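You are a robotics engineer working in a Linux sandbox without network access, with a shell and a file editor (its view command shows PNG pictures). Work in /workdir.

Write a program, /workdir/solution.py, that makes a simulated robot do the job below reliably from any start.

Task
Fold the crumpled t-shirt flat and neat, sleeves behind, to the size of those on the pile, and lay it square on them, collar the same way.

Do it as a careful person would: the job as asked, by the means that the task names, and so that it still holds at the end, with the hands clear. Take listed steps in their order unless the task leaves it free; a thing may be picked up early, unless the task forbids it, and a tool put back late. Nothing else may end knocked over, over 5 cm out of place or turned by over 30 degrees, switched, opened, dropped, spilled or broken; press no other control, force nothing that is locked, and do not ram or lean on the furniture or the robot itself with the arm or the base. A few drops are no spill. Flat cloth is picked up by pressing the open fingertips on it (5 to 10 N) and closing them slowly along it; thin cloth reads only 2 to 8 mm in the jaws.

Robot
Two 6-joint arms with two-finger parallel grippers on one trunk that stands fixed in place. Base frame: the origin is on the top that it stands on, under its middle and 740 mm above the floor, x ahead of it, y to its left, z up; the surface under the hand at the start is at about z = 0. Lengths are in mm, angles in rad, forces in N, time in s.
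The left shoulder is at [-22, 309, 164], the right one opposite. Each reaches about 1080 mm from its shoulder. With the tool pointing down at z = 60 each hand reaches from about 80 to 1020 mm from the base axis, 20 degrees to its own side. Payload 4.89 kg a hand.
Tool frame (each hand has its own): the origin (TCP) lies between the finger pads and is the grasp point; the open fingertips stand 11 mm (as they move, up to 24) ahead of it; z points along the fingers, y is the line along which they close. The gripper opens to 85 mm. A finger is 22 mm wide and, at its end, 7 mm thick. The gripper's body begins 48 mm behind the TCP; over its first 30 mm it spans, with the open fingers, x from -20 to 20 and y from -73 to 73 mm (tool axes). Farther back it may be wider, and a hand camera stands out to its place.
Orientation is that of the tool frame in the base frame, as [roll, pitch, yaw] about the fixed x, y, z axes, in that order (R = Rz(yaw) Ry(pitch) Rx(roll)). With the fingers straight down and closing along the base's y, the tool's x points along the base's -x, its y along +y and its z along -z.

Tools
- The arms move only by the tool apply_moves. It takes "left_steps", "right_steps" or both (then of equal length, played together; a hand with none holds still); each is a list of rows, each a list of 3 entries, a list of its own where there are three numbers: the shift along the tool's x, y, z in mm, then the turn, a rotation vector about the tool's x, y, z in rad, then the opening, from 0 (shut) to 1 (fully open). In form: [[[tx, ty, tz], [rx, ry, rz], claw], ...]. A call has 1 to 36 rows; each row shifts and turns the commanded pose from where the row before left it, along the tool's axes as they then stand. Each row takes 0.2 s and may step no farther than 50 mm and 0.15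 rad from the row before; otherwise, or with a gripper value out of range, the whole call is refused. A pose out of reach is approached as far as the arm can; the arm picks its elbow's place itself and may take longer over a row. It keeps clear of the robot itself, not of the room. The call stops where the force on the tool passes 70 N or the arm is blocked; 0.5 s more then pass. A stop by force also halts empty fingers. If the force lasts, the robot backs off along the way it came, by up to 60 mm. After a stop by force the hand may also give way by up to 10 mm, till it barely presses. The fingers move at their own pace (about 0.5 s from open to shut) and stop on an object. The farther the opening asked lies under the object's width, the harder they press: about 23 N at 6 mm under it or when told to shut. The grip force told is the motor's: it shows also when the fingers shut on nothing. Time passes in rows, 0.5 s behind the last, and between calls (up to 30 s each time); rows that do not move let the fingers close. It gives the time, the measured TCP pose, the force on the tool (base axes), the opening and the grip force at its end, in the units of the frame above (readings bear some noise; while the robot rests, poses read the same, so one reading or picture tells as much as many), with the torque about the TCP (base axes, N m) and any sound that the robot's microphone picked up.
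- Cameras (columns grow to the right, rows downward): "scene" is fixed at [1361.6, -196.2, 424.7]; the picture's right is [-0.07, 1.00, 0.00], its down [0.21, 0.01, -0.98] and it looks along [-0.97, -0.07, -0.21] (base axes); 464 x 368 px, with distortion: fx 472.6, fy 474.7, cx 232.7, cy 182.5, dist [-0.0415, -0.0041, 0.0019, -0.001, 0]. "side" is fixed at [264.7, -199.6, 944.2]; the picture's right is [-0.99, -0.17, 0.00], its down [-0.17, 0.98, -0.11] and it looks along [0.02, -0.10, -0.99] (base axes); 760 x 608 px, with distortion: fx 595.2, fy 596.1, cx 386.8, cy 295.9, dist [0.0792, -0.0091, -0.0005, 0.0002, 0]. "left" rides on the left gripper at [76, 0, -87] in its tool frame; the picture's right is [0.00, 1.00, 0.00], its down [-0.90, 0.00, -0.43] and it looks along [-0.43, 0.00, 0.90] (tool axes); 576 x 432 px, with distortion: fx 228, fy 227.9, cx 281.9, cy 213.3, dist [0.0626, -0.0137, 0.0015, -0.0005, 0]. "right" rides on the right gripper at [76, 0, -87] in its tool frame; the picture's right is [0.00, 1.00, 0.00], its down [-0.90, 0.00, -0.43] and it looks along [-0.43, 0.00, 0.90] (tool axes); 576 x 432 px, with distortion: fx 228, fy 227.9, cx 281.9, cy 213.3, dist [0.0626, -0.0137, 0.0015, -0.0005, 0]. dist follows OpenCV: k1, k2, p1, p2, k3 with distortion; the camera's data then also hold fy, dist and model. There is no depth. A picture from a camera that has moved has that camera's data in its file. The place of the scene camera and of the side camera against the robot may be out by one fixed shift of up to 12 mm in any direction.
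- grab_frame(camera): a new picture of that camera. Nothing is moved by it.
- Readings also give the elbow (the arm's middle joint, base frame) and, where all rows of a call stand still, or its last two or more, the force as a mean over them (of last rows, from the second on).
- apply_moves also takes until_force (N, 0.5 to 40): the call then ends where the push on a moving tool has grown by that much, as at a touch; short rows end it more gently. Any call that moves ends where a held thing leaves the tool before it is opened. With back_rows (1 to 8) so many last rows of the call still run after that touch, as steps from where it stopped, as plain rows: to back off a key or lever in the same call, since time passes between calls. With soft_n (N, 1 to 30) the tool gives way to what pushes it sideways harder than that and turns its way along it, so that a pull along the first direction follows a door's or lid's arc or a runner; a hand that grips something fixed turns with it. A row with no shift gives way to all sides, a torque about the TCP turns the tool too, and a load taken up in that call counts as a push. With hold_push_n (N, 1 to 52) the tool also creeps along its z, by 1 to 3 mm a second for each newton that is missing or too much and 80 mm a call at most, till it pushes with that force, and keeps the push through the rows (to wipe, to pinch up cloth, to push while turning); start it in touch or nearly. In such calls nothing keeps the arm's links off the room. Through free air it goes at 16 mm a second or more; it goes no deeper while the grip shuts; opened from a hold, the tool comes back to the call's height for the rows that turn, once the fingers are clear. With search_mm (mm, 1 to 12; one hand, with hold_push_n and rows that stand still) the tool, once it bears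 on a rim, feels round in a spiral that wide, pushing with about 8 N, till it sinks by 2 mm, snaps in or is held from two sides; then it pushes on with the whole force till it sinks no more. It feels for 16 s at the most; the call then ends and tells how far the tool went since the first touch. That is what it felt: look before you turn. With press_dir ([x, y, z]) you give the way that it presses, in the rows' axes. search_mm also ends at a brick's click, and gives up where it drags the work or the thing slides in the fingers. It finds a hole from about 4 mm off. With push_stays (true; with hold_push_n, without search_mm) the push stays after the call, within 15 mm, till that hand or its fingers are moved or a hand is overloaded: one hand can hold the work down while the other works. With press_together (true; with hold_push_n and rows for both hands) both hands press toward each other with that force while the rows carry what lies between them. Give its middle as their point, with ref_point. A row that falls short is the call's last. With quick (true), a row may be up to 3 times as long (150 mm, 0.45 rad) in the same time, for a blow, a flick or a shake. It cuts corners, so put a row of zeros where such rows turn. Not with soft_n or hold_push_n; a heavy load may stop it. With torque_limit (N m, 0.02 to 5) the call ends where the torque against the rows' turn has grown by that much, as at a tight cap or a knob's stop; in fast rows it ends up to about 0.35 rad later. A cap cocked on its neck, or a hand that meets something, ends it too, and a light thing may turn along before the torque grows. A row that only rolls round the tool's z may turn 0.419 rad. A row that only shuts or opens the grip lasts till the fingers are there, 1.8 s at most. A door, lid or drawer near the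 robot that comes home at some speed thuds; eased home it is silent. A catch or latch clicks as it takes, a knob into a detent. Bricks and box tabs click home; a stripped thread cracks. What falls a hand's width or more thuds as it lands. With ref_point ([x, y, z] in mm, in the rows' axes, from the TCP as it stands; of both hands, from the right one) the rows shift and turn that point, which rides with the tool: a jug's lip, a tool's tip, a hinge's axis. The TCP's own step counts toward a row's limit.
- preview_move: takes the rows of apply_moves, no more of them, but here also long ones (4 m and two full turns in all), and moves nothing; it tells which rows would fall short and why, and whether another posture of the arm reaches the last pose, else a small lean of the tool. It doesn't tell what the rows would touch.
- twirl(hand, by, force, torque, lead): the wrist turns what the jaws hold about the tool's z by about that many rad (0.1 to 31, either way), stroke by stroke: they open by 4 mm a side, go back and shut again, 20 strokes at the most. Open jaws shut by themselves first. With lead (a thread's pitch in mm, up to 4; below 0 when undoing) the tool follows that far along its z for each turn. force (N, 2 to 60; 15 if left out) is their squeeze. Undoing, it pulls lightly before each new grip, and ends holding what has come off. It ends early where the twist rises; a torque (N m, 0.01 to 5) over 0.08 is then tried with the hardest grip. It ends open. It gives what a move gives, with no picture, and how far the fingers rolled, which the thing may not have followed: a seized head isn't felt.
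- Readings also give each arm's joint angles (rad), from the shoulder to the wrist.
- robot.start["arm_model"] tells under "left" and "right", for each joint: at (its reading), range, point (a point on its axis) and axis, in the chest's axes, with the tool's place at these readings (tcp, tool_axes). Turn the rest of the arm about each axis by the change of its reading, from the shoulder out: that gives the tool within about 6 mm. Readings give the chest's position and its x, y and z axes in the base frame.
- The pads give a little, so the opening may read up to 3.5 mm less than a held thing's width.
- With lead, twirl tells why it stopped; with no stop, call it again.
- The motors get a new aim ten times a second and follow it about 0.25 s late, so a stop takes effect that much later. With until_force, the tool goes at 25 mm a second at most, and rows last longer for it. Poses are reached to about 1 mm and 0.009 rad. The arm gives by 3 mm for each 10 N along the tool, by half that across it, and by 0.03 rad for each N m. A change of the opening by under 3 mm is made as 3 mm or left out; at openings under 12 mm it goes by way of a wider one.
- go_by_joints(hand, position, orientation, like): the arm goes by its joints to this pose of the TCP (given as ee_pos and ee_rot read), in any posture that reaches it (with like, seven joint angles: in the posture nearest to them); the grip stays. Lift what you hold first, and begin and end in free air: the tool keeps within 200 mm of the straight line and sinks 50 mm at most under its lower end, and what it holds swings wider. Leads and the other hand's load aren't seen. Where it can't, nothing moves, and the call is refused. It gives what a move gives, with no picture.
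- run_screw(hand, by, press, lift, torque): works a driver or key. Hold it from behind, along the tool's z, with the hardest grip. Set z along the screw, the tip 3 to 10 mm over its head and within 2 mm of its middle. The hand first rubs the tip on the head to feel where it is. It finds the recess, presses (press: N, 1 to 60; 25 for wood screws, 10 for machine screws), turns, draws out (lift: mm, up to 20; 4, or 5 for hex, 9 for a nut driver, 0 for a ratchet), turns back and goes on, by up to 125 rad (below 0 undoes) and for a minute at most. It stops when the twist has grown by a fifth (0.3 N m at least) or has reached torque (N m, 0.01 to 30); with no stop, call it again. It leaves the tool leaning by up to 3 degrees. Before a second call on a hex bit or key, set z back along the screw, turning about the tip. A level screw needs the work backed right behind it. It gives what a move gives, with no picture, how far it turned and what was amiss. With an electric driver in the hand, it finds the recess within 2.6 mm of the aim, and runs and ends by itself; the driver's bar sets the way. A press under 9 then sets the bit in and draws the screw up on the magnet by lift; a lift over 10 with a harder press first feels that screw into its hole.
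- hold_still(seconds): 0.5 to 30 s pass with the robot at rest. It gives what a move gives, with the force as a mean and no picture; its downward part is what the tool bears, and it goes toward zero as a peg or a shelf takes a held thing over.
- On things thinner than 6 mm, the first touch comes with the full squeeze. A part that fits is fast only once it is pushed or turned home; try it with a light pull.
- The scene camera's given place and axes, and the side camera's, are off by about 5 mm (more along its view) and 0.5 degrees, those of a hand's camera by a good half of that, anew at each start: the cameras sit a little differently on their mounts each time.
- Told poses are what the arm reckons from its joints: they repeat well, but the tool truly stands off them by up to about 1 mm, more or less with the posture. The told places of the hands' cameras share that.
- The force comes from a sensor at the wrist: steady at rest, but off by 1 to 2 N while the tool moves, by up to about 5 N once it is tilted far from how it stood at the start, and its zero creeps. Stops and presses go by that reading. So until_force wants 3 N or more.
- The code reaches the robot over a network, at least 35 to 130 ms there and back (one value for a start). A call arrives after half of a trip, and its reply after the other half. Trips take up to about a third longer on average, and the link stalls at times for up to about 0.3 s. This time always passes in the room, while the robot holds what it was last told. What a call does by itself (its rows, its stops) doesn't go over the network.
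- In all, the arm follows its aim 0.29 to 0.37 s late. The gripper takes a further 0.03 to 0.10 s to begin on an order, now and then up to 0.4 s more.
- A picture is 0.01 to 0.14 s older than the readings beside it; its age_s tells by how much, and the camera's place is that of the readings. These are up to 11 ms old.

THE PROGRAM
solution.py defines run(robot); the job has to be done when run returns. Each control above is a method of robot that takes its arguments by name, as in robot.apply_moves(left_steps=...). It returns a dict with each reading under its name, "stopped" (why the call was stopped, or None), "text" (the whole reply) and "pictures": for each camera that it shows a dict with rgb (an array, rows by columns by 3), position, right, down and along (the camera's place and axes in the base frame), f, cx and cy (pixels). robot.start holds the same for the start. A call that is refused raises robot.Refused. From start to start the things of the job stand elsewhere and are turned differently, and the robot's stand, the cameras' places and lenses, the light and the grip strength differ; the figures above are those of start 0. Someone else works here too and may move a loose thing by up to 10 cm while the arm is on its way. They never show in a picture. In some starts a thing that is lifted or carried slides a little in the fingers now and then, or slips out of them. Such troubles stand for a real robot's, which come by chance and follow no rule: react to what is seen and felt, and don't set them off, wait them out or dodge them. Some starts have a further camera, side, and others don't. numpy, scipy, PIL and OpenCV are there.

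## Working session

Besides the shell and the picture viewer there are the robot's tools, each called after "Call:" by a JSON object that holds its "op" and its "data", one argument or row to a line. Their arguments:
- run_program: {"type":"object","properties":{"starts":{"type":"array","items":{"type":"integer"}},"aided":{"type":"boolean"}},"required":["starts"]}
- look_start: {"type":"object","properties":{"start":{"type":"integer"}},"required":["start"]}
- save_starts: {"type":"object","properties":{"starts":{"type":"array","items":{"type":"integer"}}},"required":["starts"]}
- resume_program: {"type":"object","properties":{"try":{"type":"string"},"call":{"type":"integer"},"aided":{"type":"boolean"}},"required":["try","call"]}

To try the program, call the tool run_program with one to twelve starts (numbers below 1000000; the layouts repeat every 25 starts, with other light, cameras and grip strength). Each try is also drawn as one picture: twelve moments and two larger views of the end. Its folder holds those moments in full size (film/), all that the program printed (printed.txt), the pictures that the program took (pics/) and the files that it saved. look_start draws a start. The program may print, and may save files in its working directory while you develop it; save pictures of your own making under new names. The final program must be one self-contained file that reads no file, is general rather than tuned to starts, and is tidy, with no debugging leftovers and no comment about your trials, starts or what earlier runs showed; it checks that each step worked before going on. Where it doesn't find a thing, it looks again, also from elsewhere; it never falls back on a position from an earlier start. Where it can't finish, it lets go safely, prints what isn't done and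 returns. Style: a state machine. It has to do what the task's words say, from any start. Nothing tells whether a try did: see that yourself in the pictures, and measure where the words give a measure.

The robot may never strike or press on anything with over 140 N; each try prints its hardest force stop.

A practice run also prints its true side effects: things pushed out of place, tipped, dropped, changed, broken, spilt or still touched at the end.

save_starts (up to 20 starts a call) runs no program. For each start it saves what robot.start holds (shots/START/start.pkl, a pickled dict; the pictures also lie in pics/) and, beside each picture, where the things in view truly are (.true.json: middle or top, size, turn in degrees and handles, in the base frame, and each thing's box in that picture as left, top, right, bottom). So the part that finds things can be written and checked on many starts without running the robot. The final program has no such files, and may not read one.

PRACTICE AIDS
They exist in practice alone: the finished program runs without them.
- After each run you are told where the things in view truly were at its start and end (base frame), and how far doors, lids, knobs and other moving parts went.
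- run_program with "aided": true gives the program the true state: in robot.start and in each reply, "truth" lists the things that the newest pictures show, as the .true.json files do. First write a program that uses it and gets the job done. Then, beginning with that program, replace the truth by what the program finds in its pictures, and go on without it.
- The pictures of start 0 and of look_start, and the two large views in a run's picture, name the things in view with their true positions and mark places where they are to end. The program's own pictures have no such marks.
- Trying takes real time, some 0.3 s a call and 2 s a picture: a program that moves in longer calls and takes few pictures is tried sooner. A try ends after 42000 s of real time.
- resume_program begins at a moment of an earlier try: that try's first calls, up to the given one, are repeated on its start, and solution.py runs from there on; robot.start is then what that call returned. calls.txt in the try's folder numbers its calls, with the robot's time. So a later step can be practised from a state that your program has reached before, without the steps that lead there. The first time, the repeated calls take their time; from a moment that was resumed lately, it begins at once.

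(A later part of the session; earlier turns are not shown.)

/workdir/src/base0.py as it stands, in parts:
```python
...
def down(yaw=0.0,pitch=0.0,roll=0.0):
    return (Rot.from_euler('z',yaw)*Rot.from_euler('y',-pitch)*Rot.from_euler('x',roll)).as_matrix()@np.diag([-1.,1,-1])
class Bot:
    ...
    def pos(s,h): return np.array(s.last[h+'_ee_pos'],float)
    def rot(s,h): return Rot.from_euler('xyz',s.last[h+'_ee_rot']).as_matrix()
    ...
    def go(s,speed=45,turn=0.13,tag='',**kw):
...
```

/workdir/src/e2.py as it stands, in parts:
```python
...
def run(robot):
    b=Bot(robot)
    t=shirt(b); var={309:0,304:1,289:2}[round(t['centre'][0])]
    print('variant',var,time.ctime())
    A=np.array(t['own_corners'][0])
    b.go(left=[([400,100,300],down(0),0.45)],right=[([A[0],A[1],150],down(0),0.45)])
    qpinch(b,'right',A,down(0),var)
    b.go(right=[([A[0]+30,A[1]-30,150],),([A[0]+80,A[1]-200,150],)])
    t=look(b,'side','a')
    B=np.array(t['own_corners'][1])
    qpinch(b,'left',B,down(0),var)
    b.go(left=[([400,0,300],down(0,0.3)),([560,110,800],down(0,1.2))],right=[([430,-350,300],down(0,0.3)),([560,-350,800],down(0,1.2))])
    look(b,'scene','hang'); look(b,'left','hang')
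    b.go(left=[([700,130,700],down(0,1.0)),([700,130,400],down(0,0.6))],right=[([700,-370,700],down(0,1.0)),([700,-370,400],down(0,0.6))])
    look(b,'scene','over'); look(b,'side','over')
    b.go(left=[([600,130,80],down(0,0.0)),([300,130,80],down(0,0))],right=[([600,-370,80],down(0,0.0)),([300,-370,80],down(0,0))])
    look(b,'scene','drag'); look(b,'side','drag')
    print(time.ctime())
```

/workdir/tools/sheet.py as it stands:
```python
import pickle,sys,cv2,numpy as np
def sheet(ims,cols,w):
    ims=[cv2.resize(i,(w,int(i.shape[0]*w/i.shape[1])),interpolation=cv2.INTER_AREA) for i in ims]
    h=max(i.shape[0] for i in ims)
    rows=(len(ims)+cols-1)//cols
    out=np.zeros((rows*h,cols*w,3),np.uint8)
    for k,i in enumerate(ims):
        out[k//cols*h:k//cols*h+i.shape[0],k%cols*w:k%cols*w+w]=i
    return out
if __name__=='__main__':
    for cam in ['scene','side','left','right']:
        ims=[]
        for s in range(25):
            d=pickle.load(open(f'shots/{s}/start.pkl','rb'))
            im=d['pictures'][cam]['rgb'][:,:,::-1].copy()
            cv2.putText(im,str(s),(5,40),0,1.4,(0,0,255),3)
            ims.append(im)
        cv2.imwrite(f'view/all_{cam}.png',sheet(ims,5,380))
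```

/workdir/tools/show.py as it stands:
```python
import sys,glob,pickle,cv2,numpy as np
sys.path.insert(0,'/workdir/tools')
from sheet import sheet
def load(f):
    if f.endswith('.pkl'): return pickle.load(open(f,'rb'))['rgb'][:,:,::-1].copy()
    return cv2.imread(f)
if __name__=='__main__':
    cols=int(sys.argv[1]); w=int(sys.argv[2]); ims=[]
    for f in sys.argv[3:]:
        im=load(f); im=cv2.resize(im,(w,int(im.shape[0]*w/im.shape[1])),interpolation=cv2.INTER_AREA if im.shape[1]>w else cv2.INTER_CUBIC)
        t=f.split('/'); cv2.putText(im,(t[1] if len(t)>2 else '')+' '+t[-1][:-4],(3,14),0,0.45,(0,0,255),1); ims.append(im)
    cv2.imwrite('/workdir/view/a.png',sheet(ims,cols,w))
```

View /workdir/view/a.png

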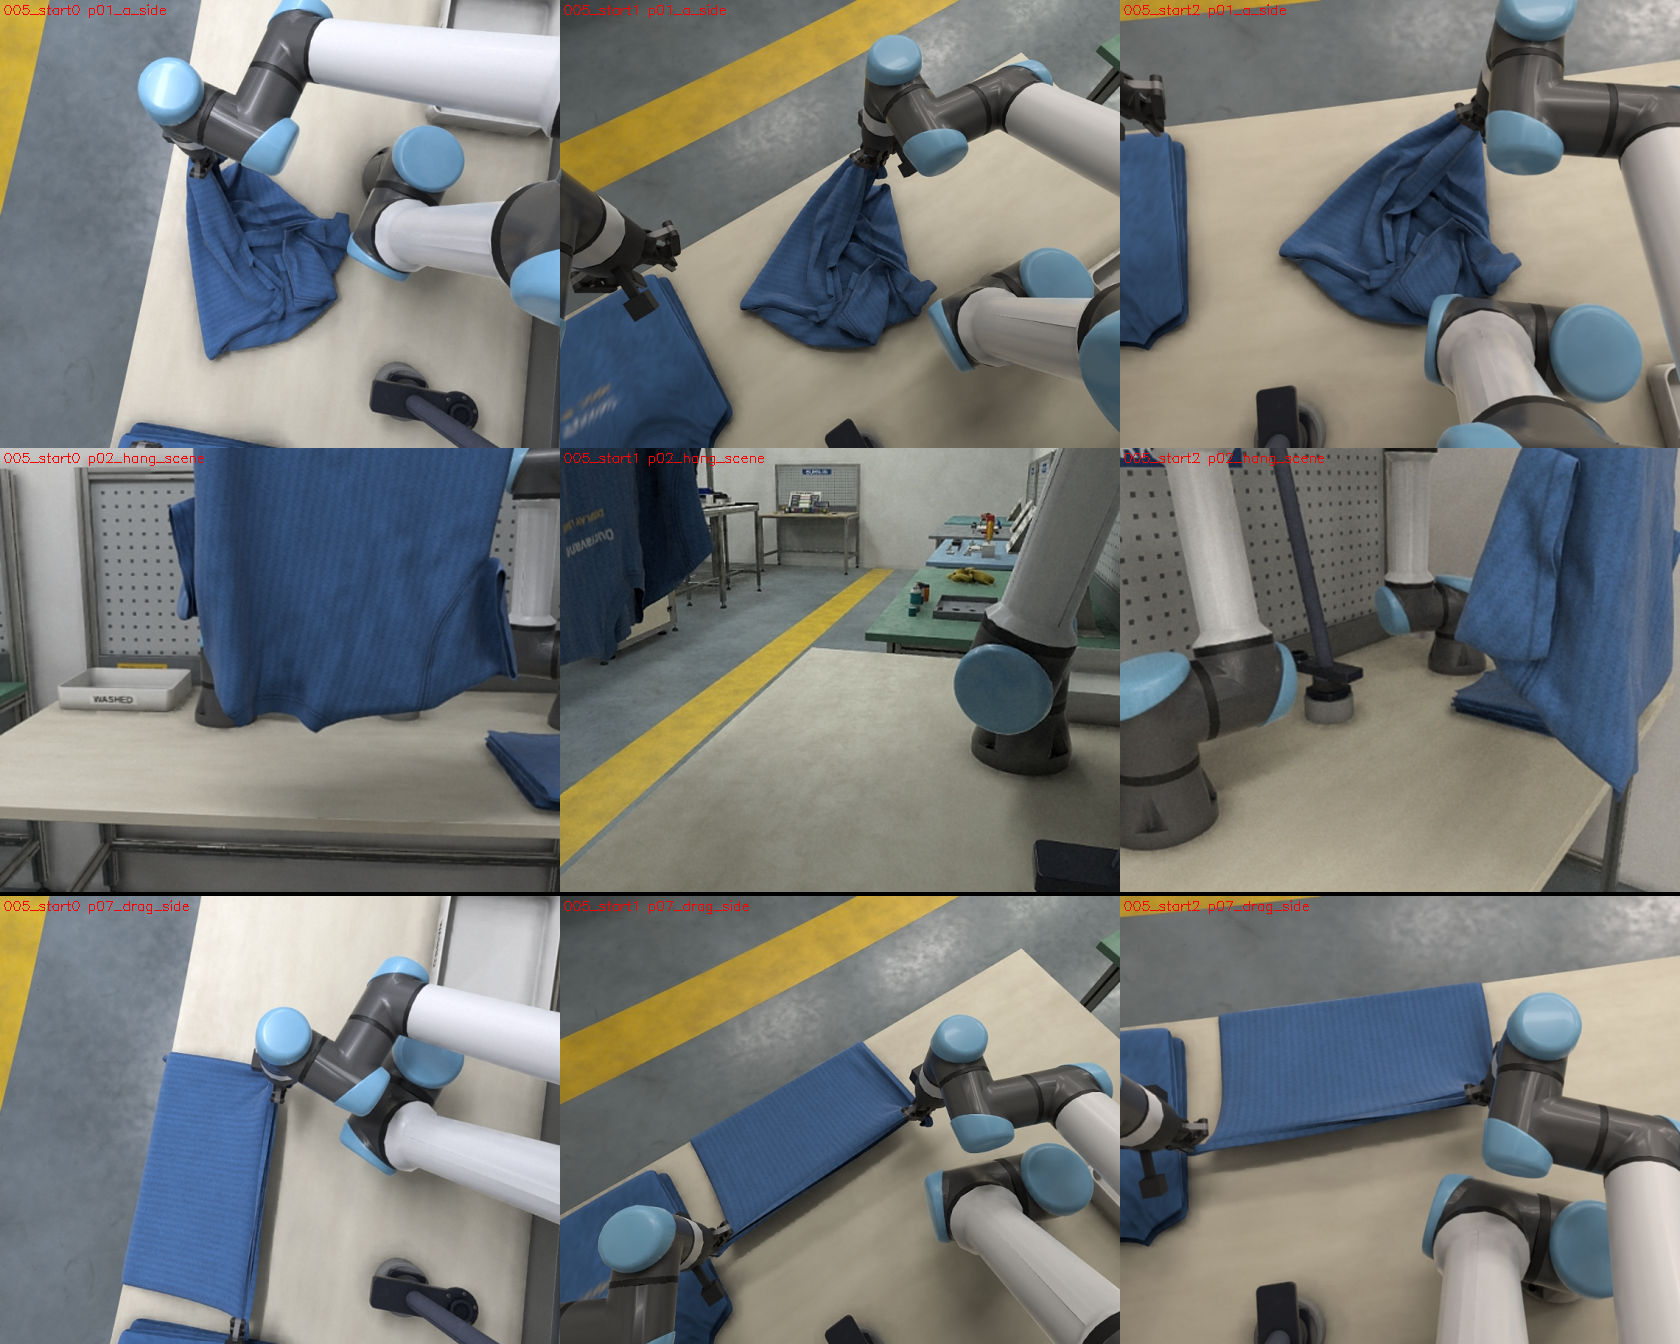

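View /workdir/runs/005_start0/film.png

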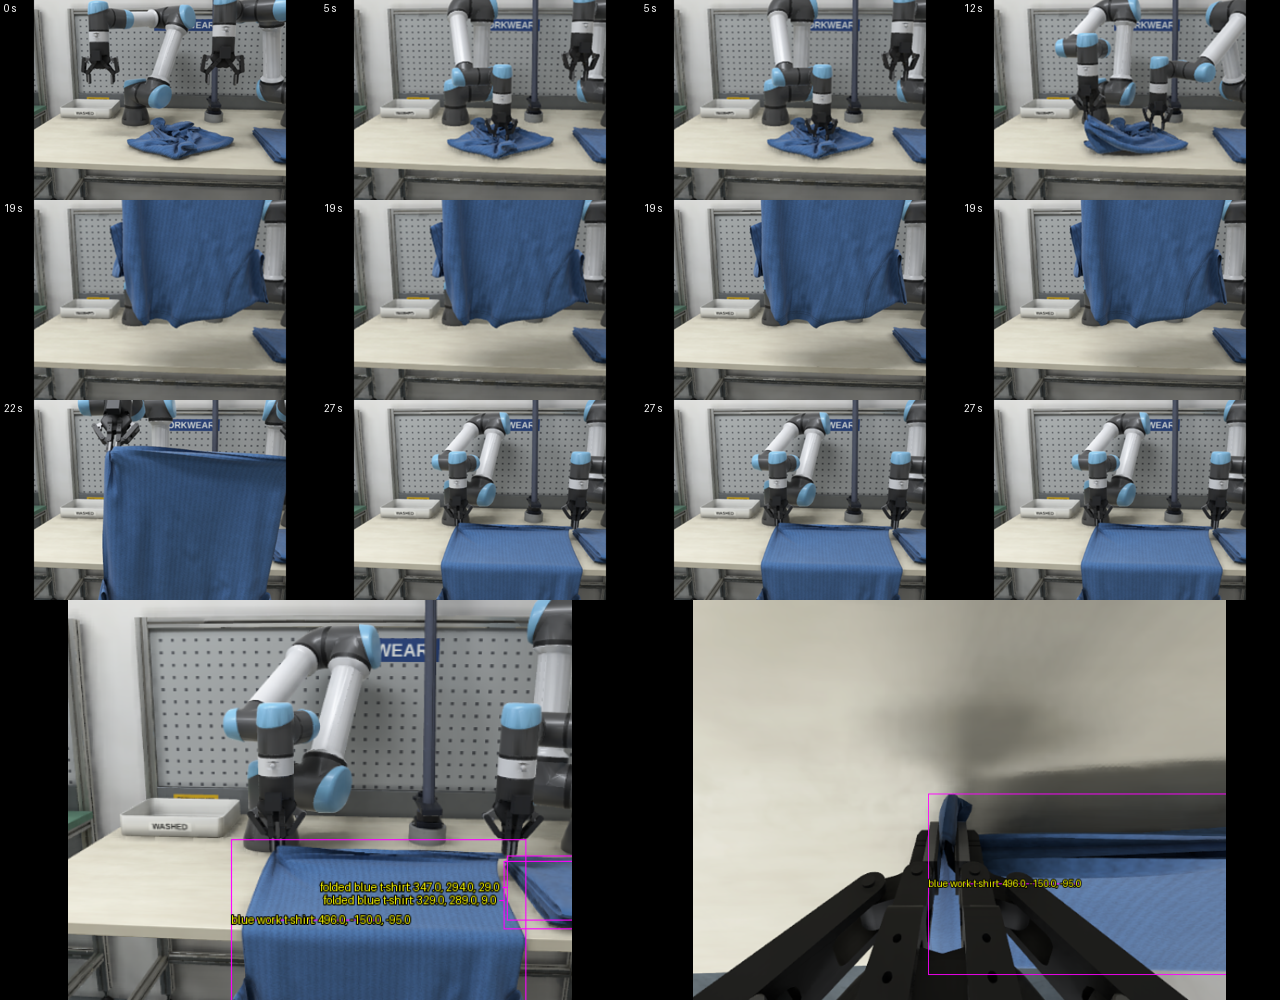

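```bash
cd /workdir; cat > src/e3.py <<'E'
def run(robot):
    b=Bot(robot)
    out=open('log.txt','w')
    b.go(left=[([400,300,300],down(0),1)],right=[([400,-420,200],down(0),1)])
    first=True
    def prev(h,p,R):
        nonlocal first
        R0=b.rot(h); p0=b.pos(h)
        mid=np.array([p[0],p[1],200.])
        rows=[[(R0.T@(mid-p0)).tolist(),Rot.from_matrix(R0.T@R).as_rotvec().tolist(),0.5],[(R.T@(np.array(p)-mid)).tolist(),[0,0,0],0.5]]
        r=robot.preview_move(**{h+'_steps':rows})
        print(h,p,r['text'].replace('\n',' | ')[:400],file=out,flush=True)
        return r['text']
    for name,R in (('y0',down(0)),('y90',down(1.57)),('y180',down(3.0)),('back',down(0,-0.5))):
        print('##',name,file=out)
        for x in (100,150,200,250,300):
            for y in (-700,-600,-500,-420,-350,-280,-200,-100):
                prev('right',[x,y,30],R)
E
cat src/base0.py src/e3.py > solution.py
```

```text
(no output)
```

Call:
{"op": "run_program", "data": {
  "starts": [0]
}}

```text
start 0: the program ran to its end; ended at 14 s after 161 calls; force stops 0; side effects: none; picture: runs/006_start0/film.png
truly, at the start (base frame, mm): blue work t-shirt middle [309.0, -197.0, 16.0], its own corners (two of the hem, then the upper outer ends) [[358.0, -182.0, 36.0], [266.0, -102.0, 38.0], [250.0, -196.0, 35.0], [386.0, -224.0, 43.0]], the middle of its top edge [216.0, -293.0, 35.0], 30% lying open; folded blue t-shirt middle [347.0, 294.0, 29.0], turned 91.0 degrees
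truly, at the end (base frame, mm): blue work t-shirt middle [309.0, -197.0, 16.0], its own corners (two of the hem, then the upper outer ends) [[358.0, -182.0, 36.0], [266.0, -102.0, 38.0], [250.0, -196.0, 35.0], [386.0, -224.0, 43.0]], the middle of its top edge [216.0, -293.0, 35.0], 30% lying open; folded blue t-shirt middle [347.0, 294.0, 29.0], turned 91.0 degrees; folded blue t-shirt middle [329.0, 289.0, 9.0], turned 89.0 degrees
[   4.2] t=2.4  rows=8 stop=None l:[399.2, 299.9, 300.1] w=85.2 F=[-0.3, 0.7, 0.1] r:[400.1, -419.9, 200.4] w=85.2 F=[0.1, -1.4, 0.0] []
```

```bash
cd /workdir; d=$(ls -d runs/* | tail -1); echo $d; head -12 $d/log.txt | cut -c1-420
```

```text
runs/006_start0
## y0
right [100, -700, 30] every row is in reach
right [100, -600, 30] right hand would fall short: row 1, 2 (row 1: the arm would meet the robot's body; short by 139.0 mm and 0.0 rad; no clear posture reaches the last pose from here; it does with the tool turned by [0.0, 0.262, 0.0] rad about the base axes)
right [100, -500, 30] right hand would fall short: row 1, 2 (row 1: the arm would meet the robot's body; short by 165.0 mm and 0.0 rad; no clear posture reaches the last pose from here)
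right [100, -420, 30] right hand would fall short: row 1, 2 (row 1: the arm would meet the robot's body; short by 164.0 mm and 0.0 rad; no clear posture reaches the last pose from here)
right [100, -350, 30] right hand would fall short: row 1, 2 (row 1: the arm would meet the robot's body; short by 138.0 mm and 0.0 rad; no clear posture reaches the last pose from here)
right [100, -280, 30] right hand would fall short: row 1, 2 (row 1: the arm would meet the robot's body; short by 111.0 mm and 0.0 rad; no clear posture reaches the last pose from here)
right [100, -200, 30] right hand would fall short: row 2 (row 2: the arm would meet the robot's body; short by 25.0 mm and 0.0 rad; no clear posture reaches the last pose from here; it does with the tool turned by [-0.262, 0.0, 0.0] rad about the base axes)
right [100, -100, 30] every row is in reach
right [150, -700, 30] every row is in reach
right [150, -600, 30] right hand would fall short: row 2 (row 2: the arm would meet the robot's body; short by 141.0 mm and 0.0 rad; no clear posture reaches the last pose from here; it does with the tool turned by [-0.192, 0.192, 0.0] rad about the base axes)
right [150, -500, 30] right hand would fall short: row 1, 2 (row 1: the arm would meet the robot's body; short by 112.0 mm and 0.0 rad; no clear posture reaches the last pose from here)
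```

```bash
cd /workdir; python3 - <<'E'
import re
cur=None
for l in open('runs/006_start0/log.txt'):
    if l.startswith('##'): print('\n'+l.strip(),' y: -700 -600 -500 -420 -350 -280 -200 -100',end=''); continue
    m=re.match(r'right \[(\d+), (-\d+)',l); x,y=int(m[1]),int(m[2])
    if y==-700: print('\n',x,end='     ')
    print('  ok ' if 'every row' in l else '  t  ' if 'tool turned' in l else '  X  ' if 'no clear' in l else '  p  ',end='')
E
```

```text
## y0  y: -700 -600 -500 -420 -350 -280 -200 -100
 100       ok   t    X    X    X    X    t    ok 
 150       ok   t    X    X    X    t    t    ok 
 200       ok   t    t    t    t    t    ok   ok 
 250       ok   ok   t    p    t    t    ok   ok 
 300       ok   ok   ok   t    ok   ok   ok   ok 
## y90  y: -700 -600 -500 -420 -350 -280 -200 -100
 100       p    t    X    X    X    t    t    ok 
 150       p    p    X    X    X    t    t    ok 
 200       p    p    t    X    t    t    ok   ok 
 250       ok   ok   t    p    t    t    ok   ok 
 300       ok   ok   ok   t    ok   ok   ok   ok 
## y180  y: -700 -600 -500 -420 -350 -280 -200 -100
 100       p    t    X    X    X    X    t    ok 
 150       p    t    X    X    X    t    t    ok 
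 200       p    t    t    t    t    t    ok   ok 
 250       p    p    t    p    t    t    ok   ok 
 300       p    p    p    t    p    ok   ok   ok 
## back  y: -700 -600 -500 -420 -350 -280 -200 -100
 100       ok   t    X    X    X    X    ok   ok 
 150       ok   ok   X    X    X    t    ok   ok 
 200       ok   ok   ok   p    t    ok   ok   ok 
 250       ok   ok   ok   ok   ok   ok   ok   ok 
 300       ok   ok   ok   ok   ok   ok   ok   ok 
```

```bash
cd /workdir; python3 - <<'E'
import sys; sys.path.insert(0,'/workdir/tools')
from geo import *; from sheet import sheet
ims=[]
for s in range(0,40):
    d=pickle.load(open(f'/workdir/shots/{s}/start.pkl','rb'))
    im=d['pictures']['left']['rgb']
    f=cv2.GaussianBlur(im.astype('f4'),(0,0),1.0)+6
    c=np.log(f[...,2]/f[...,0])
    if s%2==0 or s==7:
        v=cv2.applyColorMap(np.clip((c+0.4)/1.8*255,0,255).astype('u1'),cv2.COLORMAP_TURBO)
        ims.append(np.hstack([im[:,:,::-1],v]))
    m=c>0.55
    print(s,np.percentile(c[m],[5,50,95]).round(2) if m.sum()>500 else None,end=' | ')
cv2.imwrite('view/a.png',sheet(ims,3,620))
E
```

```text
0 [0.63 0.75 0.82] | 1 [0.6  0.69 0.76] | 2 [0.58 0.66 0.74] | 3 [0.58 0.65 0.7 ] | 4 [0.55 0.58 0.63] | 5 [0.59 0.68 0.75] | 6 [0.57 0.64 0.7 ] | 7 None | 8 [0.55 0.56 0.65] | 9 [0.56 0.59 0.64] | 10 [0.56 0.59 0.64] | 11 [0.71 0.85 0.92] | 12 [0.59 0.68 0.75] | 13 [0.57 0.64 0.69] | 14 [0.56 0.61 0.66] | 15 [0.61 0.7  0.76] | 16 [0.58 0.65 0.7 ] | 17 [0.57 0.62 0.67] | 18 [0.61 0.7  0.75] | 19 [0.56 0.61 0.69] | 20 [0.59 0.69 0.75] | 21 [0.62 0.73 0.78] | 22 [0.55 0.57 0.61] | 23 [0.63 0.75 0.81] | 24 [0.62 0.7  0.75] | 25 [0.58 0.66 0.72] | 26 [0.55 0.58 0.63] | 27 [0.59 0.66 0.71] | 28 [0.56 0.6  0.64] | 29 [0.55 0.58 0.63] | 30 [0.58 0.65 0.7 ] | 31 [0.6  0.7  0.77] | 32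 [0.56 0.61 0.65] | 33 [0.55 0.58 0.64] | 34 [0.62 0.74 0.83] | 35 [0.56 0.6  0.65] | 36 [0.59 0.69 0.76] | 37 [0.6  0.7  0.75] | 38 [0.59 0.66 0.71] | 39 [0.58 0.66 0.72] | 
```

View /workdir/view/a.png

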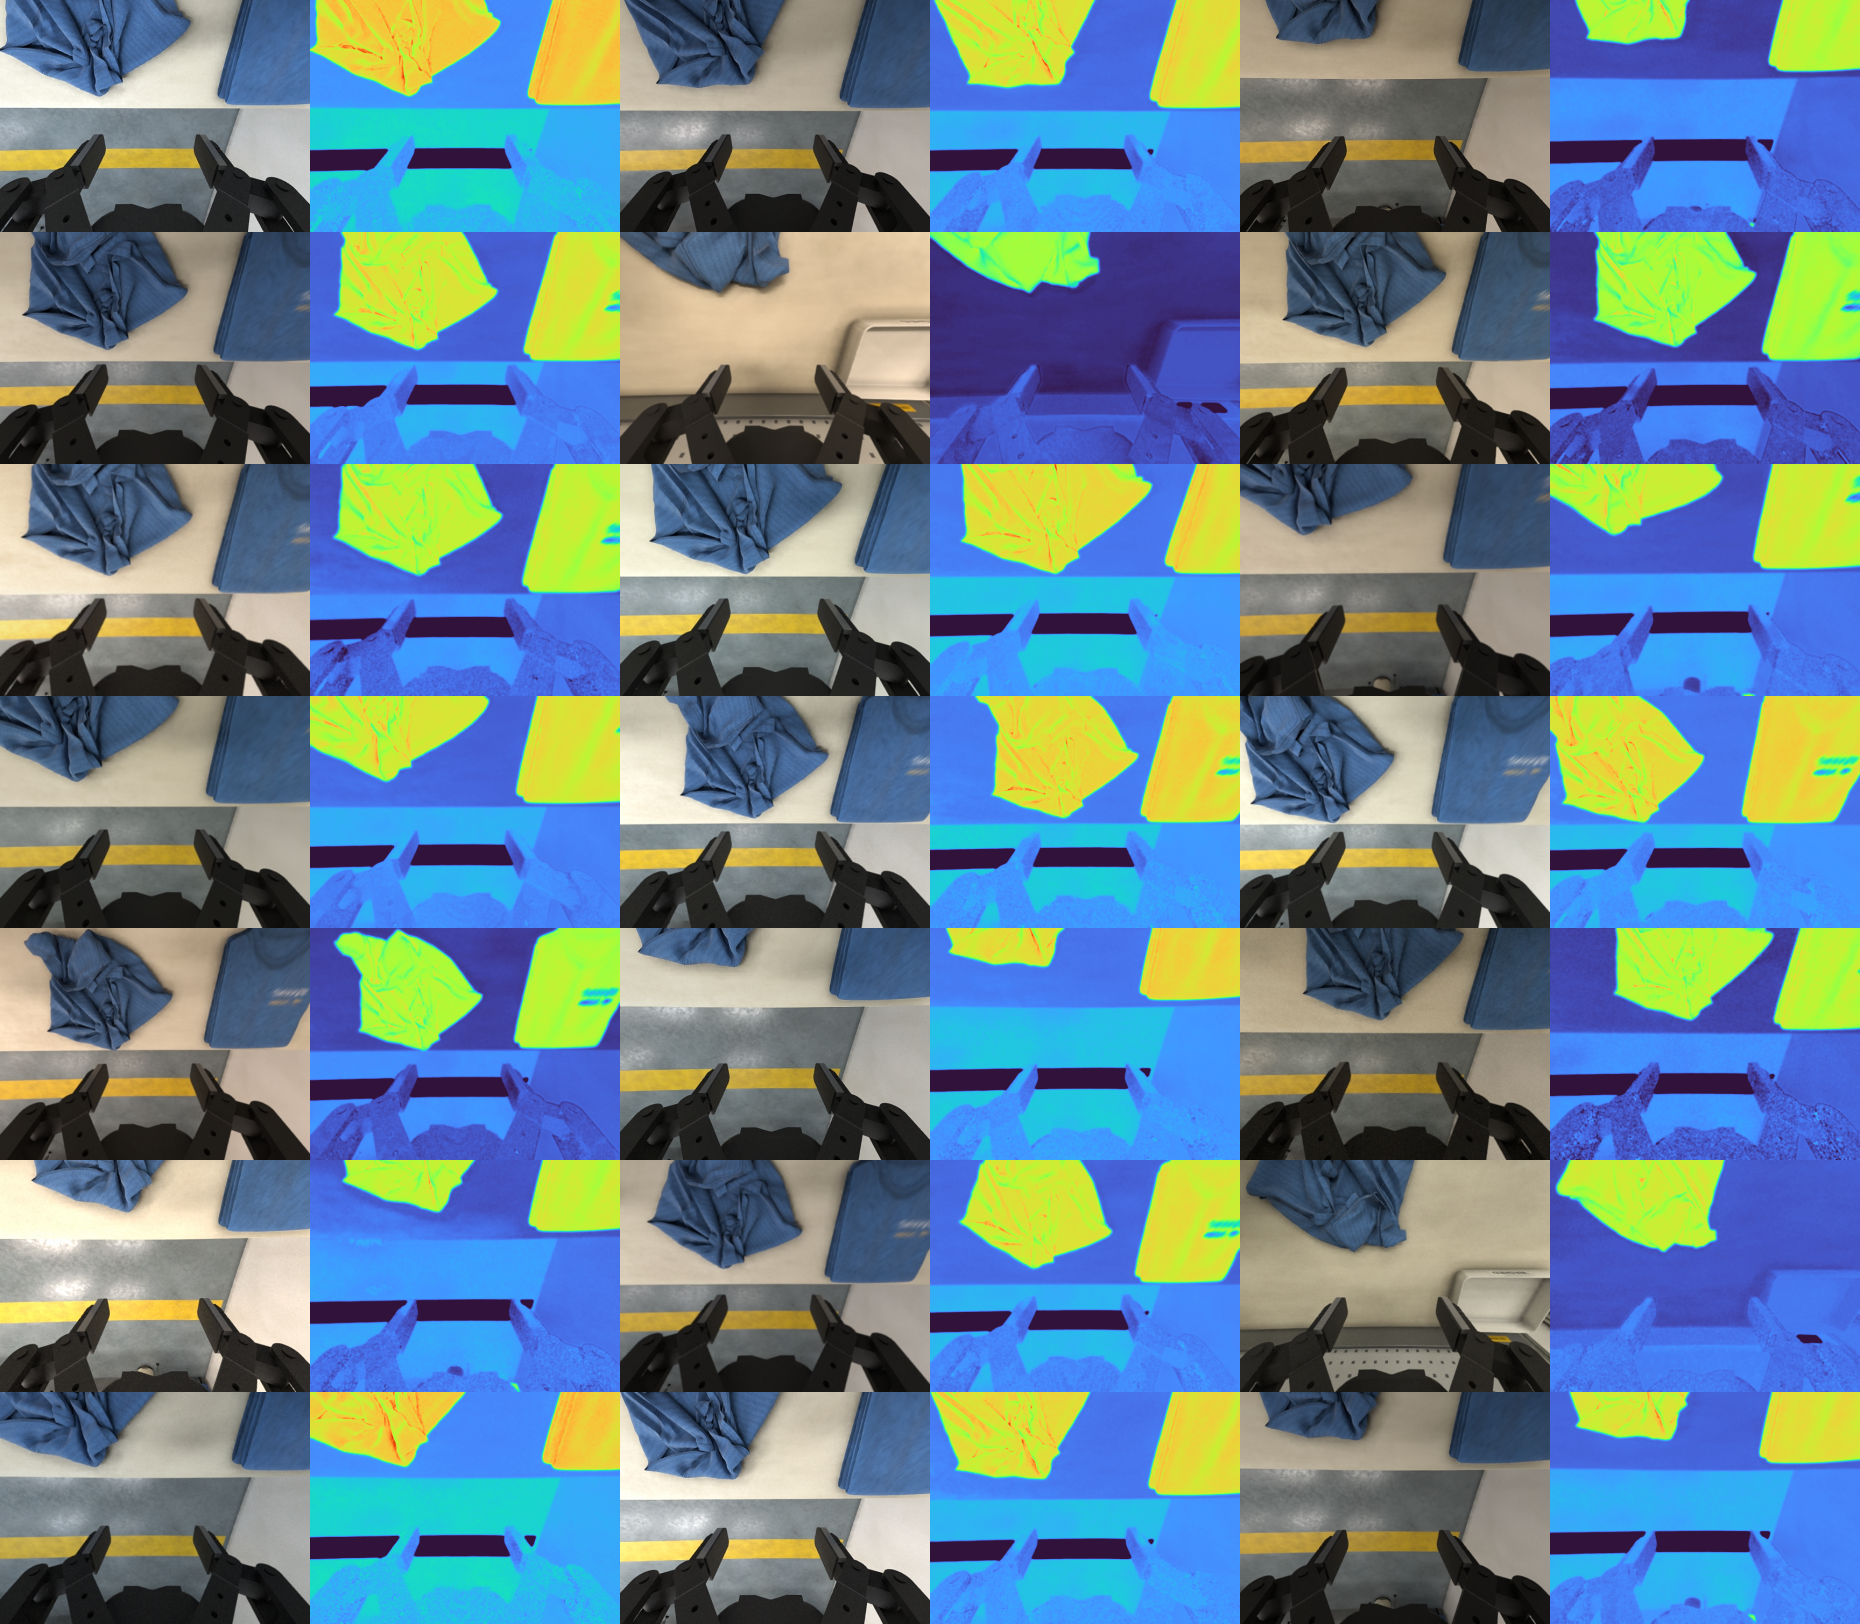

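```bash
cd /workdir; df -h . | tail -1; cat > src/core.py <<'E'
import math
from collections import namedtuple

import cv2
import numpy as np
from scipy.spatial.transform import Rotation

HANDS = ("left", "right")
OTHER = {"left": "right", "right": "left"}
QUARTER = math.pi / 2


def unit(v):
    v = np.asarray(v, float)
    return v / max(np.linalg.norm(v), 1e-9)


def dist(a, b):
    return float(np.linalg.norm(np.asarray(a, float)[:2] - np.asarray(b, float)[:2]))


def heading(v):
    return math.atan2(v[1], v[0])


def direction(angle):
    return np.array([math.cos(angle), math.sin(angle)])


def wrap(angle, period=2 * math.pi):
    return (angle + period / 2) % period - period / 2


def tool_axes(pose):
    """A pose is x, y, z, yaw and the lean (x, y) of the fingers out of straight down."""
    lean = Rotation.from_rotvec([pose[5], -pose[4], 0.0])
    return (lean * Rotation.from_euler("z", pose[3])).as_matrix() @ np.diag([-1.0, 1.0, -1.0])


def pose_of(position, axes, near_yaw):
    z = axes[:, 2]
    lean = unit(z[:2]) * math.acos(np.clip(-z[2], -1, 1))
    upright = Rotation.from_rotvec([-lean[1], lean[0], 0.0]).as_matrix() @ axes
    yaw = near_yaw + wrap(heading(-upright[:, 0]) - near_yaw)
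    return np.r_[position, yaw, lean]


class Arm:
    """Kinematics of one arm, and the pose and opening that it was last told."""
    JOINTS = [0, 1, 3, 4, 5, 6]
    WRIST = 242.0
    NEAREST = 295.0
    SPAN = 790.0

    def __init__(self, name, start):
        model, chest = start["arm_model"][name], np.array(start["chest position"])
        self.name = name
        self.zero = np.array(model["at"])[self.JOINTS]
        self.points = np.array(model["point"])[self.JOINTS] + chest
        self.axes = np.array([unit(a) for a in np.array(model["axis"])[self.JOINTS]])
        self.tcp = np.array(model["tcp"]) + chest
        self.base = self.points[0]
        self.pose = np.zeros(6)
        self.opening = 1.0
        self.holding = False
        self.read(start)
        self.pose = pose_of(self.position, self.turn, 0.0)

    def read(self, reply):
        self.position = np.array(reply[self.name + "_ee_pos"], float)
        self.turn = Rotation.from_euler("xyz", reply[self.name + "_ee_rot"]).as_matrix()
        self.angles = np.array(reply[self.name + "_joint angles"])[self.JOINTS]
        self.force = np.array(reply[self.name + "_contact_force"], float)
        self.width = reply[self.name + "_width"]

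    def limbs(self):
        """The arm as capsules: (end, end, radius)."""
        turn, shift, p, a = np.eye(3), np.zeros(3), [], []
        for point, axis, angle in zip(self.points, self.axes, self.angles - self.zero):
            p.append(turn @ point + shift)
            a.append(turn @ axis)
            step = Rotation.from_rotvec(axis * angle).as_matrix()
            shift, turn = shift + turn @ (point - step @ point), turn @ step
        out, z = unit(p[1] - p[0]), self.turn[:, 2]
        wrist = self.position - self.WRIST * z
        return [(p[0] * [1, 1, 0], p[0] + [0, 0, 20], 78), (p[0], p[1] + 25 * out, 68),
                (p[1], p[2] + 131 * out, 60), (p[2] + 156 * out, p[2], 68), (p[2], p[3], 50),
                (p[3] - 20 * out, p[4], 52), (p[4] + 20 * unit(p[4] - wrist), wrist, 52),
                (wrist - 25 * z, self.position - 90 * z, 52),
                (self.position - 90 * z + 76 * self.turn[:, 0], self.position - 90 * z, 30),
                (self.position - 60 * z - 45 * self.turn[:, 1], self.position - 60 * z + 45 * self.turn[:, 1], 32),
                (self.position - 60 * z, self.position + 10 * z, 15 + self.width / 2)]

    def reaches(self, place, lean):
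        angle = np.linalg.norm(lean)
        wrist = np.asarray(place, float) - self.WRIST * np.r_[unit(lean) * math.sin(angle), -math.cos(angle)]
        radius = dist(wrist, self.base)
        if radius < self.NEAREST:
            return False
        outward = math.atan2(math.sin(angle) * unit(lean) @ unit((wrist - self.base)[:2]), math.cos(angle))
        along = math.sqrt(radius ** 2 - 133.0 ** 2) - 100 * math.cos(outward)
        return math.hypot(along, wrist[2] - self.base[2] - 100 * math.sin(outward)) < self.SPAN

    def lean_for(self, place, along=None):
        """The least lean, along a given line or else from the base, with which a place is reached."""
        line = unit(np.asarray(place[:2]) - self.base[:2]) if along is None else unit(along)
        for angle in np.arange(0, 1.5, 0.04):
            for lean in (line * angle, -line * angle):
                if self.reaches(place, lean):
                    return lean
        return None

    def at(self, place, yaw=None, lean=None, along=None):
        if lean is None:
            lean = self.lean_for(place, along)
        if lean is None:
            lean = self.lean_for(place)
        if lean is None:
            lean = unit(np.asarray(place[:2]) - self.base[:2]) * 1.2
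        return np.r_[place, self.pose[3] if yaw is None else yaw, lean]


class Rig:
    """Both arms: straight moves, pinches and pictures."""

    def __init__(self, robot):
        self.robot = robot
        self.arm = {hand: Arm(hand, robot.start) for hand in HANDS}

    def __getitem__(self, hand):
        return self.arm[hand]

    def play(self, rows, **options):
        reply = self.robot.apply_moves(**{hand + "_steps": r for hand, r in rows.items()}, **options)
        for arm in self.arm.values():
            arm.read(reply)
        return reply["stopped"]

    def resync(self, hands, always=False):
        for hand in hands:
            arm = self.arm[hand]
            off = Rotation.from_matrix(arm.turn.T @ tool_axes(arm.pose)).magnitude()
            if off > 0.06:
                arm.pose = pose_of(arm.position, arm.turn, arm.pose[3])
            elif always or np.linalg.norm(arm.position - arm.pose[:3]) > 9:
                arm.pose = np.r_[arm.position, arm.pose[3:]]

    def move(self, paths, pace=48.0, opening=None, **options):
        """Moves the hands together through their poses; gives the reason if they were stopped."""
        legs = max(len(path) for path in paths.values())
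        paces = np.broadcast_to(pace, legs)
        quick = paces.max() > 50
        track = {hand: [self.arm[hand].pose] for hand in paths}
        for k in range(legs):
            ends = {hand: np.asarray(path[min(k, len(path) - 1)], float) for hand, path in paths.items()}
            count = 1
            for hand, end in ends.items():
                change = end - track[hand][-1]
                turn = abs(change[3]) + np.linalg.norm(change[4:])
                count = max(count, math.ceil(np.linalg.norm(change[:3]) / paces[k]),
                            math.ceil(turn / (0.25 if quick else 0.145)))
            for hand, end in ends.items():
                track[hand] += list(np.linspace(track[hand][-1], end, count + 1)[1:])
        rows = {}
        for hand, poses in track.items():
            arm = self.arm[hand]
            arm.opening = (opening or {}).get(hand, arm.opening)
            axes = [tool_axes(pose) for pose in poses]
            rows[hand] = [[(axes[i].T @ (poses[i + 1] - poses[i])[:3]).tolist(),
                           Rotation.from_matrix(axes[i].T @ axes[i + 1]).as_rotvec().tolist(), arm.opening]
                          for i in range(len(poses) - 1)]
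        if quick:
            options["quick"] = True
        total = len(next(iter(rows.values())))
        for first in range(0, total, 36):
            stopped = self.play({hand: r[first:first + 36] for hand, r in rows.items()}, **options)
            for hand in paths:
                self.arm[hand].pose = track[hand][min(first + 36, total)]
                if stopped:
                    poses = track[hand][first:first + 37]
                    self.arm[hand].pose = min(poses, key=lambda p: np.linalg.norm(p[:3] - self.arm[hand].position))
            self.resync(paths, always=bool(stopped))
            if stopped:
                return stopped
        return None

    def shut(self, hands, push=6.0):
        """Presses the open fingertips on what lies under them and closes them along it."""
        self.play({hand: [[[0, 0, 0], [0, 0, 0], 0.0]] for hand in hands}, hold_push_n=push)
        self.resync(hands, always=True)
        for hand in hands:
            self.arm[hand].opening = 0.0
            self.arm[hand].holding = self.arm[hand].width > 0.8

    def open(self, hands, opening=0.45):
        self.play({hand: [[[0, 0, 0], [0, 0, 0], opening]] for hand in hands})
        for hand in hands:
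            self.arm[hand].opening = opening
            self.arm[hand].holding = False

    def picture(self, camera):
        picture = self.robot.grab_frame(camera=camera)["pictures"][camera]
        return View(picture, camera, self.arm)


class View:
    """One picture, with what of it is hidden by the robot."""

    def __init__(self, picture, camera, arms):
        self.rgb = np.asarray(picture["rgb"])
        self.place = np.array(picture["position"], float)
        self.axes = np.array([picture[k] for k in ("right", "down", "along")], float)
        self.focal = np.array([picture["f"], picture.get("fy", picture["f"])], float)
        self.centre = np.array([picture["cx"], picture["cy"]], float)
        self.lens = list(picture.get("dist", [0.0] * 5))
        smooth = cv2.GaussianBlur(self.rgb.astype(np.float32), (0, 0), 0.6) + 6
        self.tint = np.log(smooth[..., 2] / smooth[..., 0])
        self.clear = np.ones(self.rgb.shape[:2], np.uint8)
        for hand, arm in arms.items():
            self.hide(arm.limbs()[:5] if hand == camera else arm.limbs())
        if camera in HANDS:
            tips = arms[camera].position + 27 * arms[camera].turn[:, 2] + 14 * arms[camera].turn[:, 0]
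            self.clear[int(self.project(tips)[1]):] = 0

    def hide(self, limbs):
        rim = [direction(a) for a in np.linspace(0, 2 * math.pi, 12, endpoint=False)]
        for a, b, radius in limbs:
            for ball in np.linspace(a, b, int(np.linalg.norm(b - a) / 25) + 2):
                ray = ball - self.place
                far = np.linalg.norm(ray)
                if far < 1.1 * radius:
                    continue
                side = unit(np.cross(ray, self.axes[0] + 0.01))
                up = np.cross(unit(ray), side)
                ring = ball + np.array(rim) @ [side, up] * radius / math.sqrt(1 - (radius / far) ** 2)
                u, v, ok = self.project(ring)
                if ok.sum() >= 3:
                    cv2.fillConvexPoly(self.clear, cv2.convexHull(np.c_[u, v][ok].astype(np.int32)), 0)

    def project(self, points):
        local = (np.asarray(points, np.float32) - self.place.astype(np.float32)) @ self.axes.T.astype(np.float32)
        depth = np.maximum(local[..., 2], 1.0)
        x, y = local[..., 0] / depth, local[..., 1] / depth
        r2 = np.minimum(x * x + y * y, 4.0)
        k1, k2, p1, p2, k3 = self.lens
        gain = 1 + r2 * (k1 + r2 * (k2 + r2 * k3))
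        u = (x * gain + 2 * p1 * x * y + p2 * (r2 + 2 * x * x)) * float(self.focal[0]) + float(self.centre[0])
        v = (y * gain + 2 * p2 * x * y + p1 * (r2 + 2 * y * y)) * float(self.focal[1]) + float(self.centre[1])
        return u, v, (local[..., 2] > 1) & (x * x + y * y < 36)


class Plan:
    """Pictures laid together as seen from straight above, at one height."""

    def __init__(self, views, low=(-100, -1000), high=(800, 620), z=4.0, cell=2.0):
        self.low, self.cell = np.array(low, float), cell
        xs, ys = (np.arange(a, b, cell, dtype=np.float32) for a, b in zip(low, high))
        grid = np.stack(np.broadcast_arrays(xs[:, None], ys[None, :], np.float32(z)), -1)
        self.xy = grid[..., :2]
        best = np.zeros(grid.shape[:2], np.float32)
        self.tint = np.zeros_like(best)
        self.rgb = np.zeros(grid.shape, np.uint8)
        for view in views:
            u, v, ok = view.project(grid)
            u, v = np.where(ok, u, -9).astype(np.float32), v.astype(np.float32)
            seen = cv2.remap(view.clear, u, v, cv2.INTER_NEAREST) > 0
            seen &= (u > 2) & (v > 2) & (u < view.rgb.shape[1] - 3) & (v < view.rgb.shape[0] - 3)
            ray = grid - view.place.astype(np.float32)
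            worth = seen * np.abs(ray[..., 2]) * 1e6 / np.einsum("ijk,ijk->ij", ray, ray) ** 1.5
            better = worth > best
            best[better] = worth[better]
            self.tint[better] = cv2.remap(view.tint, u, v, cv2.INTER_LINEAR)[better]
            self.rgb[better] = cv2.remap(view.rgb, u, v, cv2.INTER_LINEAR)[better]
        self.seen = best > 0

    def places(self, pixels):
        return self.low + np.asarray(pixels, float).reshape(-1, 2)[:, ::-1] * self.cell

    def pixels(self, places):
        return np.round((np.asarray(places, float).reshape(-1, 2) - self.low)[:, ::-1] / self.cell).astype(np.int32)
E
cat > src/dev.py <<'E'

import pickle, time
class DevRobot:
    def __init__(s,robot):
        s.r=robot; s.start=robot.start; s.Refused=robot.Refused; s.t0=time.time(); s.f=open('log.txt','w'); s.n=0; s.last=dict(robot.start); s.tag=''; s.calls=0
    def log(s,*a): print(*a,file=s.f,flush=True)
    def shirt(s):
        t=[t for t in (s.last.get('truth') or []) if 'neck' in t]
        return t[0] if t else None
    def apply_moves(s,**kw):
        rep=s.r.apply_moves(**kw); s.calls+=1
        s.last.update({k:v for k,v in rep.items() if k!='truth'})
        n=max(len(v) for k,v in kw.items() if k.endswith('steps'))
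        f=lambda v:'['+' '.join('%.0f'%x for x in v)+']'
        g=lambda v:'['+' '.join('%.1f'%x for x in v)+']'
        s.log(f"#{s.calls} [{time.time()-s.t0:5.0f}] t={rep['time']} {s.tag} n={n} {'push' if 'hold_push_n' in kw else ''}",*[f"{h[0].upper()}{f(rep[h+'_ee_pos'])} w{rep[h+'_width']} F{g(rep[h+'_contact_force'])}" for h in HANDS], 'STOP '+rep['stopped'] if rep['stopped'] else '')
        known=('time','left_','right_','chest','left joints','right joints')
        extra=[l for l in rep['text'].split('\n') if not l.startswith(known)]
        if extra: s.log('     text:',' | '.join(extra)[:500])
        return rep
    def grab_frame(s,camera):
        rep=s.r.grab_frame(camera=camera); s.calls+=1
        if rep.get('truth'): s.last['truth']=rep['truth']
        s.n+=1
        p=dict(rep['pictures'][camera]); p['state']={k:v for k,v in s.last.items() if k not in('pictures','text')}; p['camera']=camera
        p['png']=cv2.imencode('.png',np.asarray(p.pop('rgb')))[1]
        pickle.dump(p,open(f'p{s.n:03d}_{s.tag}_{camera}.pkl','wb'))
        t=s.shirt()
        s.log(f"#{s.calls} pic {s.n} {camera} {s.tag}",([[round(x) for x in c] for c in t['own_corners']+[t['neck']]],t['lies_open']) if t and rep.get('truth') else '')
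        return rep
    def __getattr__(s,name):
        def call(**kw):
            s.calls+=1
            return getattr(s.r,name)(**kw)
        return call
E
python3 - <<'E'
import pickle
print({round(pickle.load(open(f'/workdir/shots/{s}/start.pkl','rb'))['left_ee_pos'][0]*10):s for s in range(40)})
E
cat > tools/lib.py <<'E'
import sys,pickle,glob,cv2,numpy as np
sys.path.insert(0,'/workdir/tools'); sys.path.insert(0,'/workdir/src')
from sheet import sheet
import core
def loadp(f):
    p=pickle.load(open(f,'rb'))
    if 'png' in p: p['rgb']=cv2.imdecode(p['png'],1)
    return p
def loadview(f,mod=core):
    p=loadp(f); st=p['state']
    arms={h:mod.Arm(h,st) for h in mod.HANDS}
    v=mod.View(p,p['camera'],arms); v.state=st; v.arms=arms
    return v
def top(plan,im=None,marks=(),scale=1.0,label=''):
    im=(plan.rgb if im is None else im)[::-1,::-1,::-1].copy()
    im=cv2.resize(im,None,fx=scale,fy=scale,interpolation=cv2.INTER_AREA if scale<1 else cv2.INTER_CUBIC)
    H,W=plan.seen.shape
    def px(p): return (int(((W-1)-(p[1]-plan.low[1])/plan.cell+0.5)*scale),int(((H-1)-(p[0]-plan.low[0])/plan.cell+0.5)*scale))
    for x in range(-300,1000,100):
        for y in range(-1100,800,100): cv2.circle(im,px((x,y)),1,(0,0,255),-1)
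        cv2.putText(im,str(x),(2,px((x,0))[1]+3),0,0.33,(0,200,255),1)
    for y in range(-1100,800,100): cv2.putText(im,str(y),(px((0,y))[0]-12,im.shape[0]-3),0,0.33,(0,200,255),1)
    for m in marks:
        if isinstance(m[0],str):
            cv2.circle(im,px(m[1]),3,(0,255,255),1); cv2.putText(im,m[0],(px(m[1])[0]+4,px(m[1])[1]-3),0,0.4,(0,255,255),1)
        else:
            cv2.polylines(im,[np.array([px(q) for q in m[0]])],True,m[1],1)
    cv2.putText(im,label,(30,14),0,0.5,(255,0,255),1)
    return im
def truthmarks(st):
    t=[t for t in (st.get('truth') or []) if 'neck' in t]
    if not t: return []
    return [(n,c) for n,c in zip(['HR','HL','SL','SR','N'],t[0]['own_corners']+[t[0]['neck']])]
E
sed -i "s/    if f.endswith('.pkl'): return .*/    if f.endswith('.pkl'):\n        p=pickle.load(open(f,'rb')); return (cv2.imdecode(p['png'],1) if 'png' in p else p['rgb'])[:,:,::-1].copy()/" tools/show.py
python3 - <<'E'
import sys; sys.path.insert(0,'/workdir/tools')
from lib import *
import time
ims=[]
for s in (0,4,7,9):
    d=pickle.load(open(f'/workdir/shots/{s}/start.pkl','rb'))
    arms={h:core.Arm(h,d) for h in core.HANDS}
    for c in ('side','scene','left'):
        t=time.time(); v=core.View(d['pictures'][c],c,arms); t1=time.time(); core.Plan([v]); 
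        im=v.rgb.copy(); im[v.clear==0]//=2; im[v.clear==0,0]+=80; ims.append(im[:,:,::-1])
print(t1-t,time.time()-t1,arms['left'].pose)
cv2.imwrite('/workdir/view/a.png',sheet(ims,4,400))
E
```

```text
/dev/vda        252G  1.7G   80G   3% /
{4724: 0, 4673: 1, 4727: 2, 5598: 3, 5585: 4, 4651: 5, 3846: 6, 4717: 36, 3848: 8, 3837: 9, 3845: 39, 3879: 11, 4686: 12, 3834: 13, 4753: 14, 4732: 15, 4746: 16, 3869: 17, 3849: 30, 5530: 19, 3858: 20, 5610: 21, 3843: 22, 5607: 24, 4662: 25, 4669: 26, 5608: 35, 5594: 28, 3851: 29, 4735: 31, 3844: 32, 4653: 33, 5517: 34, 3855: 37, 5609: 38}
0.027790546417236328 0.0604243278503418 [ 3.83700000e+02 -5.92000000e+01  3.45700000e+02 -4.07346410e-04
 -2.41415306e-07 -5.92653541e-04]
```

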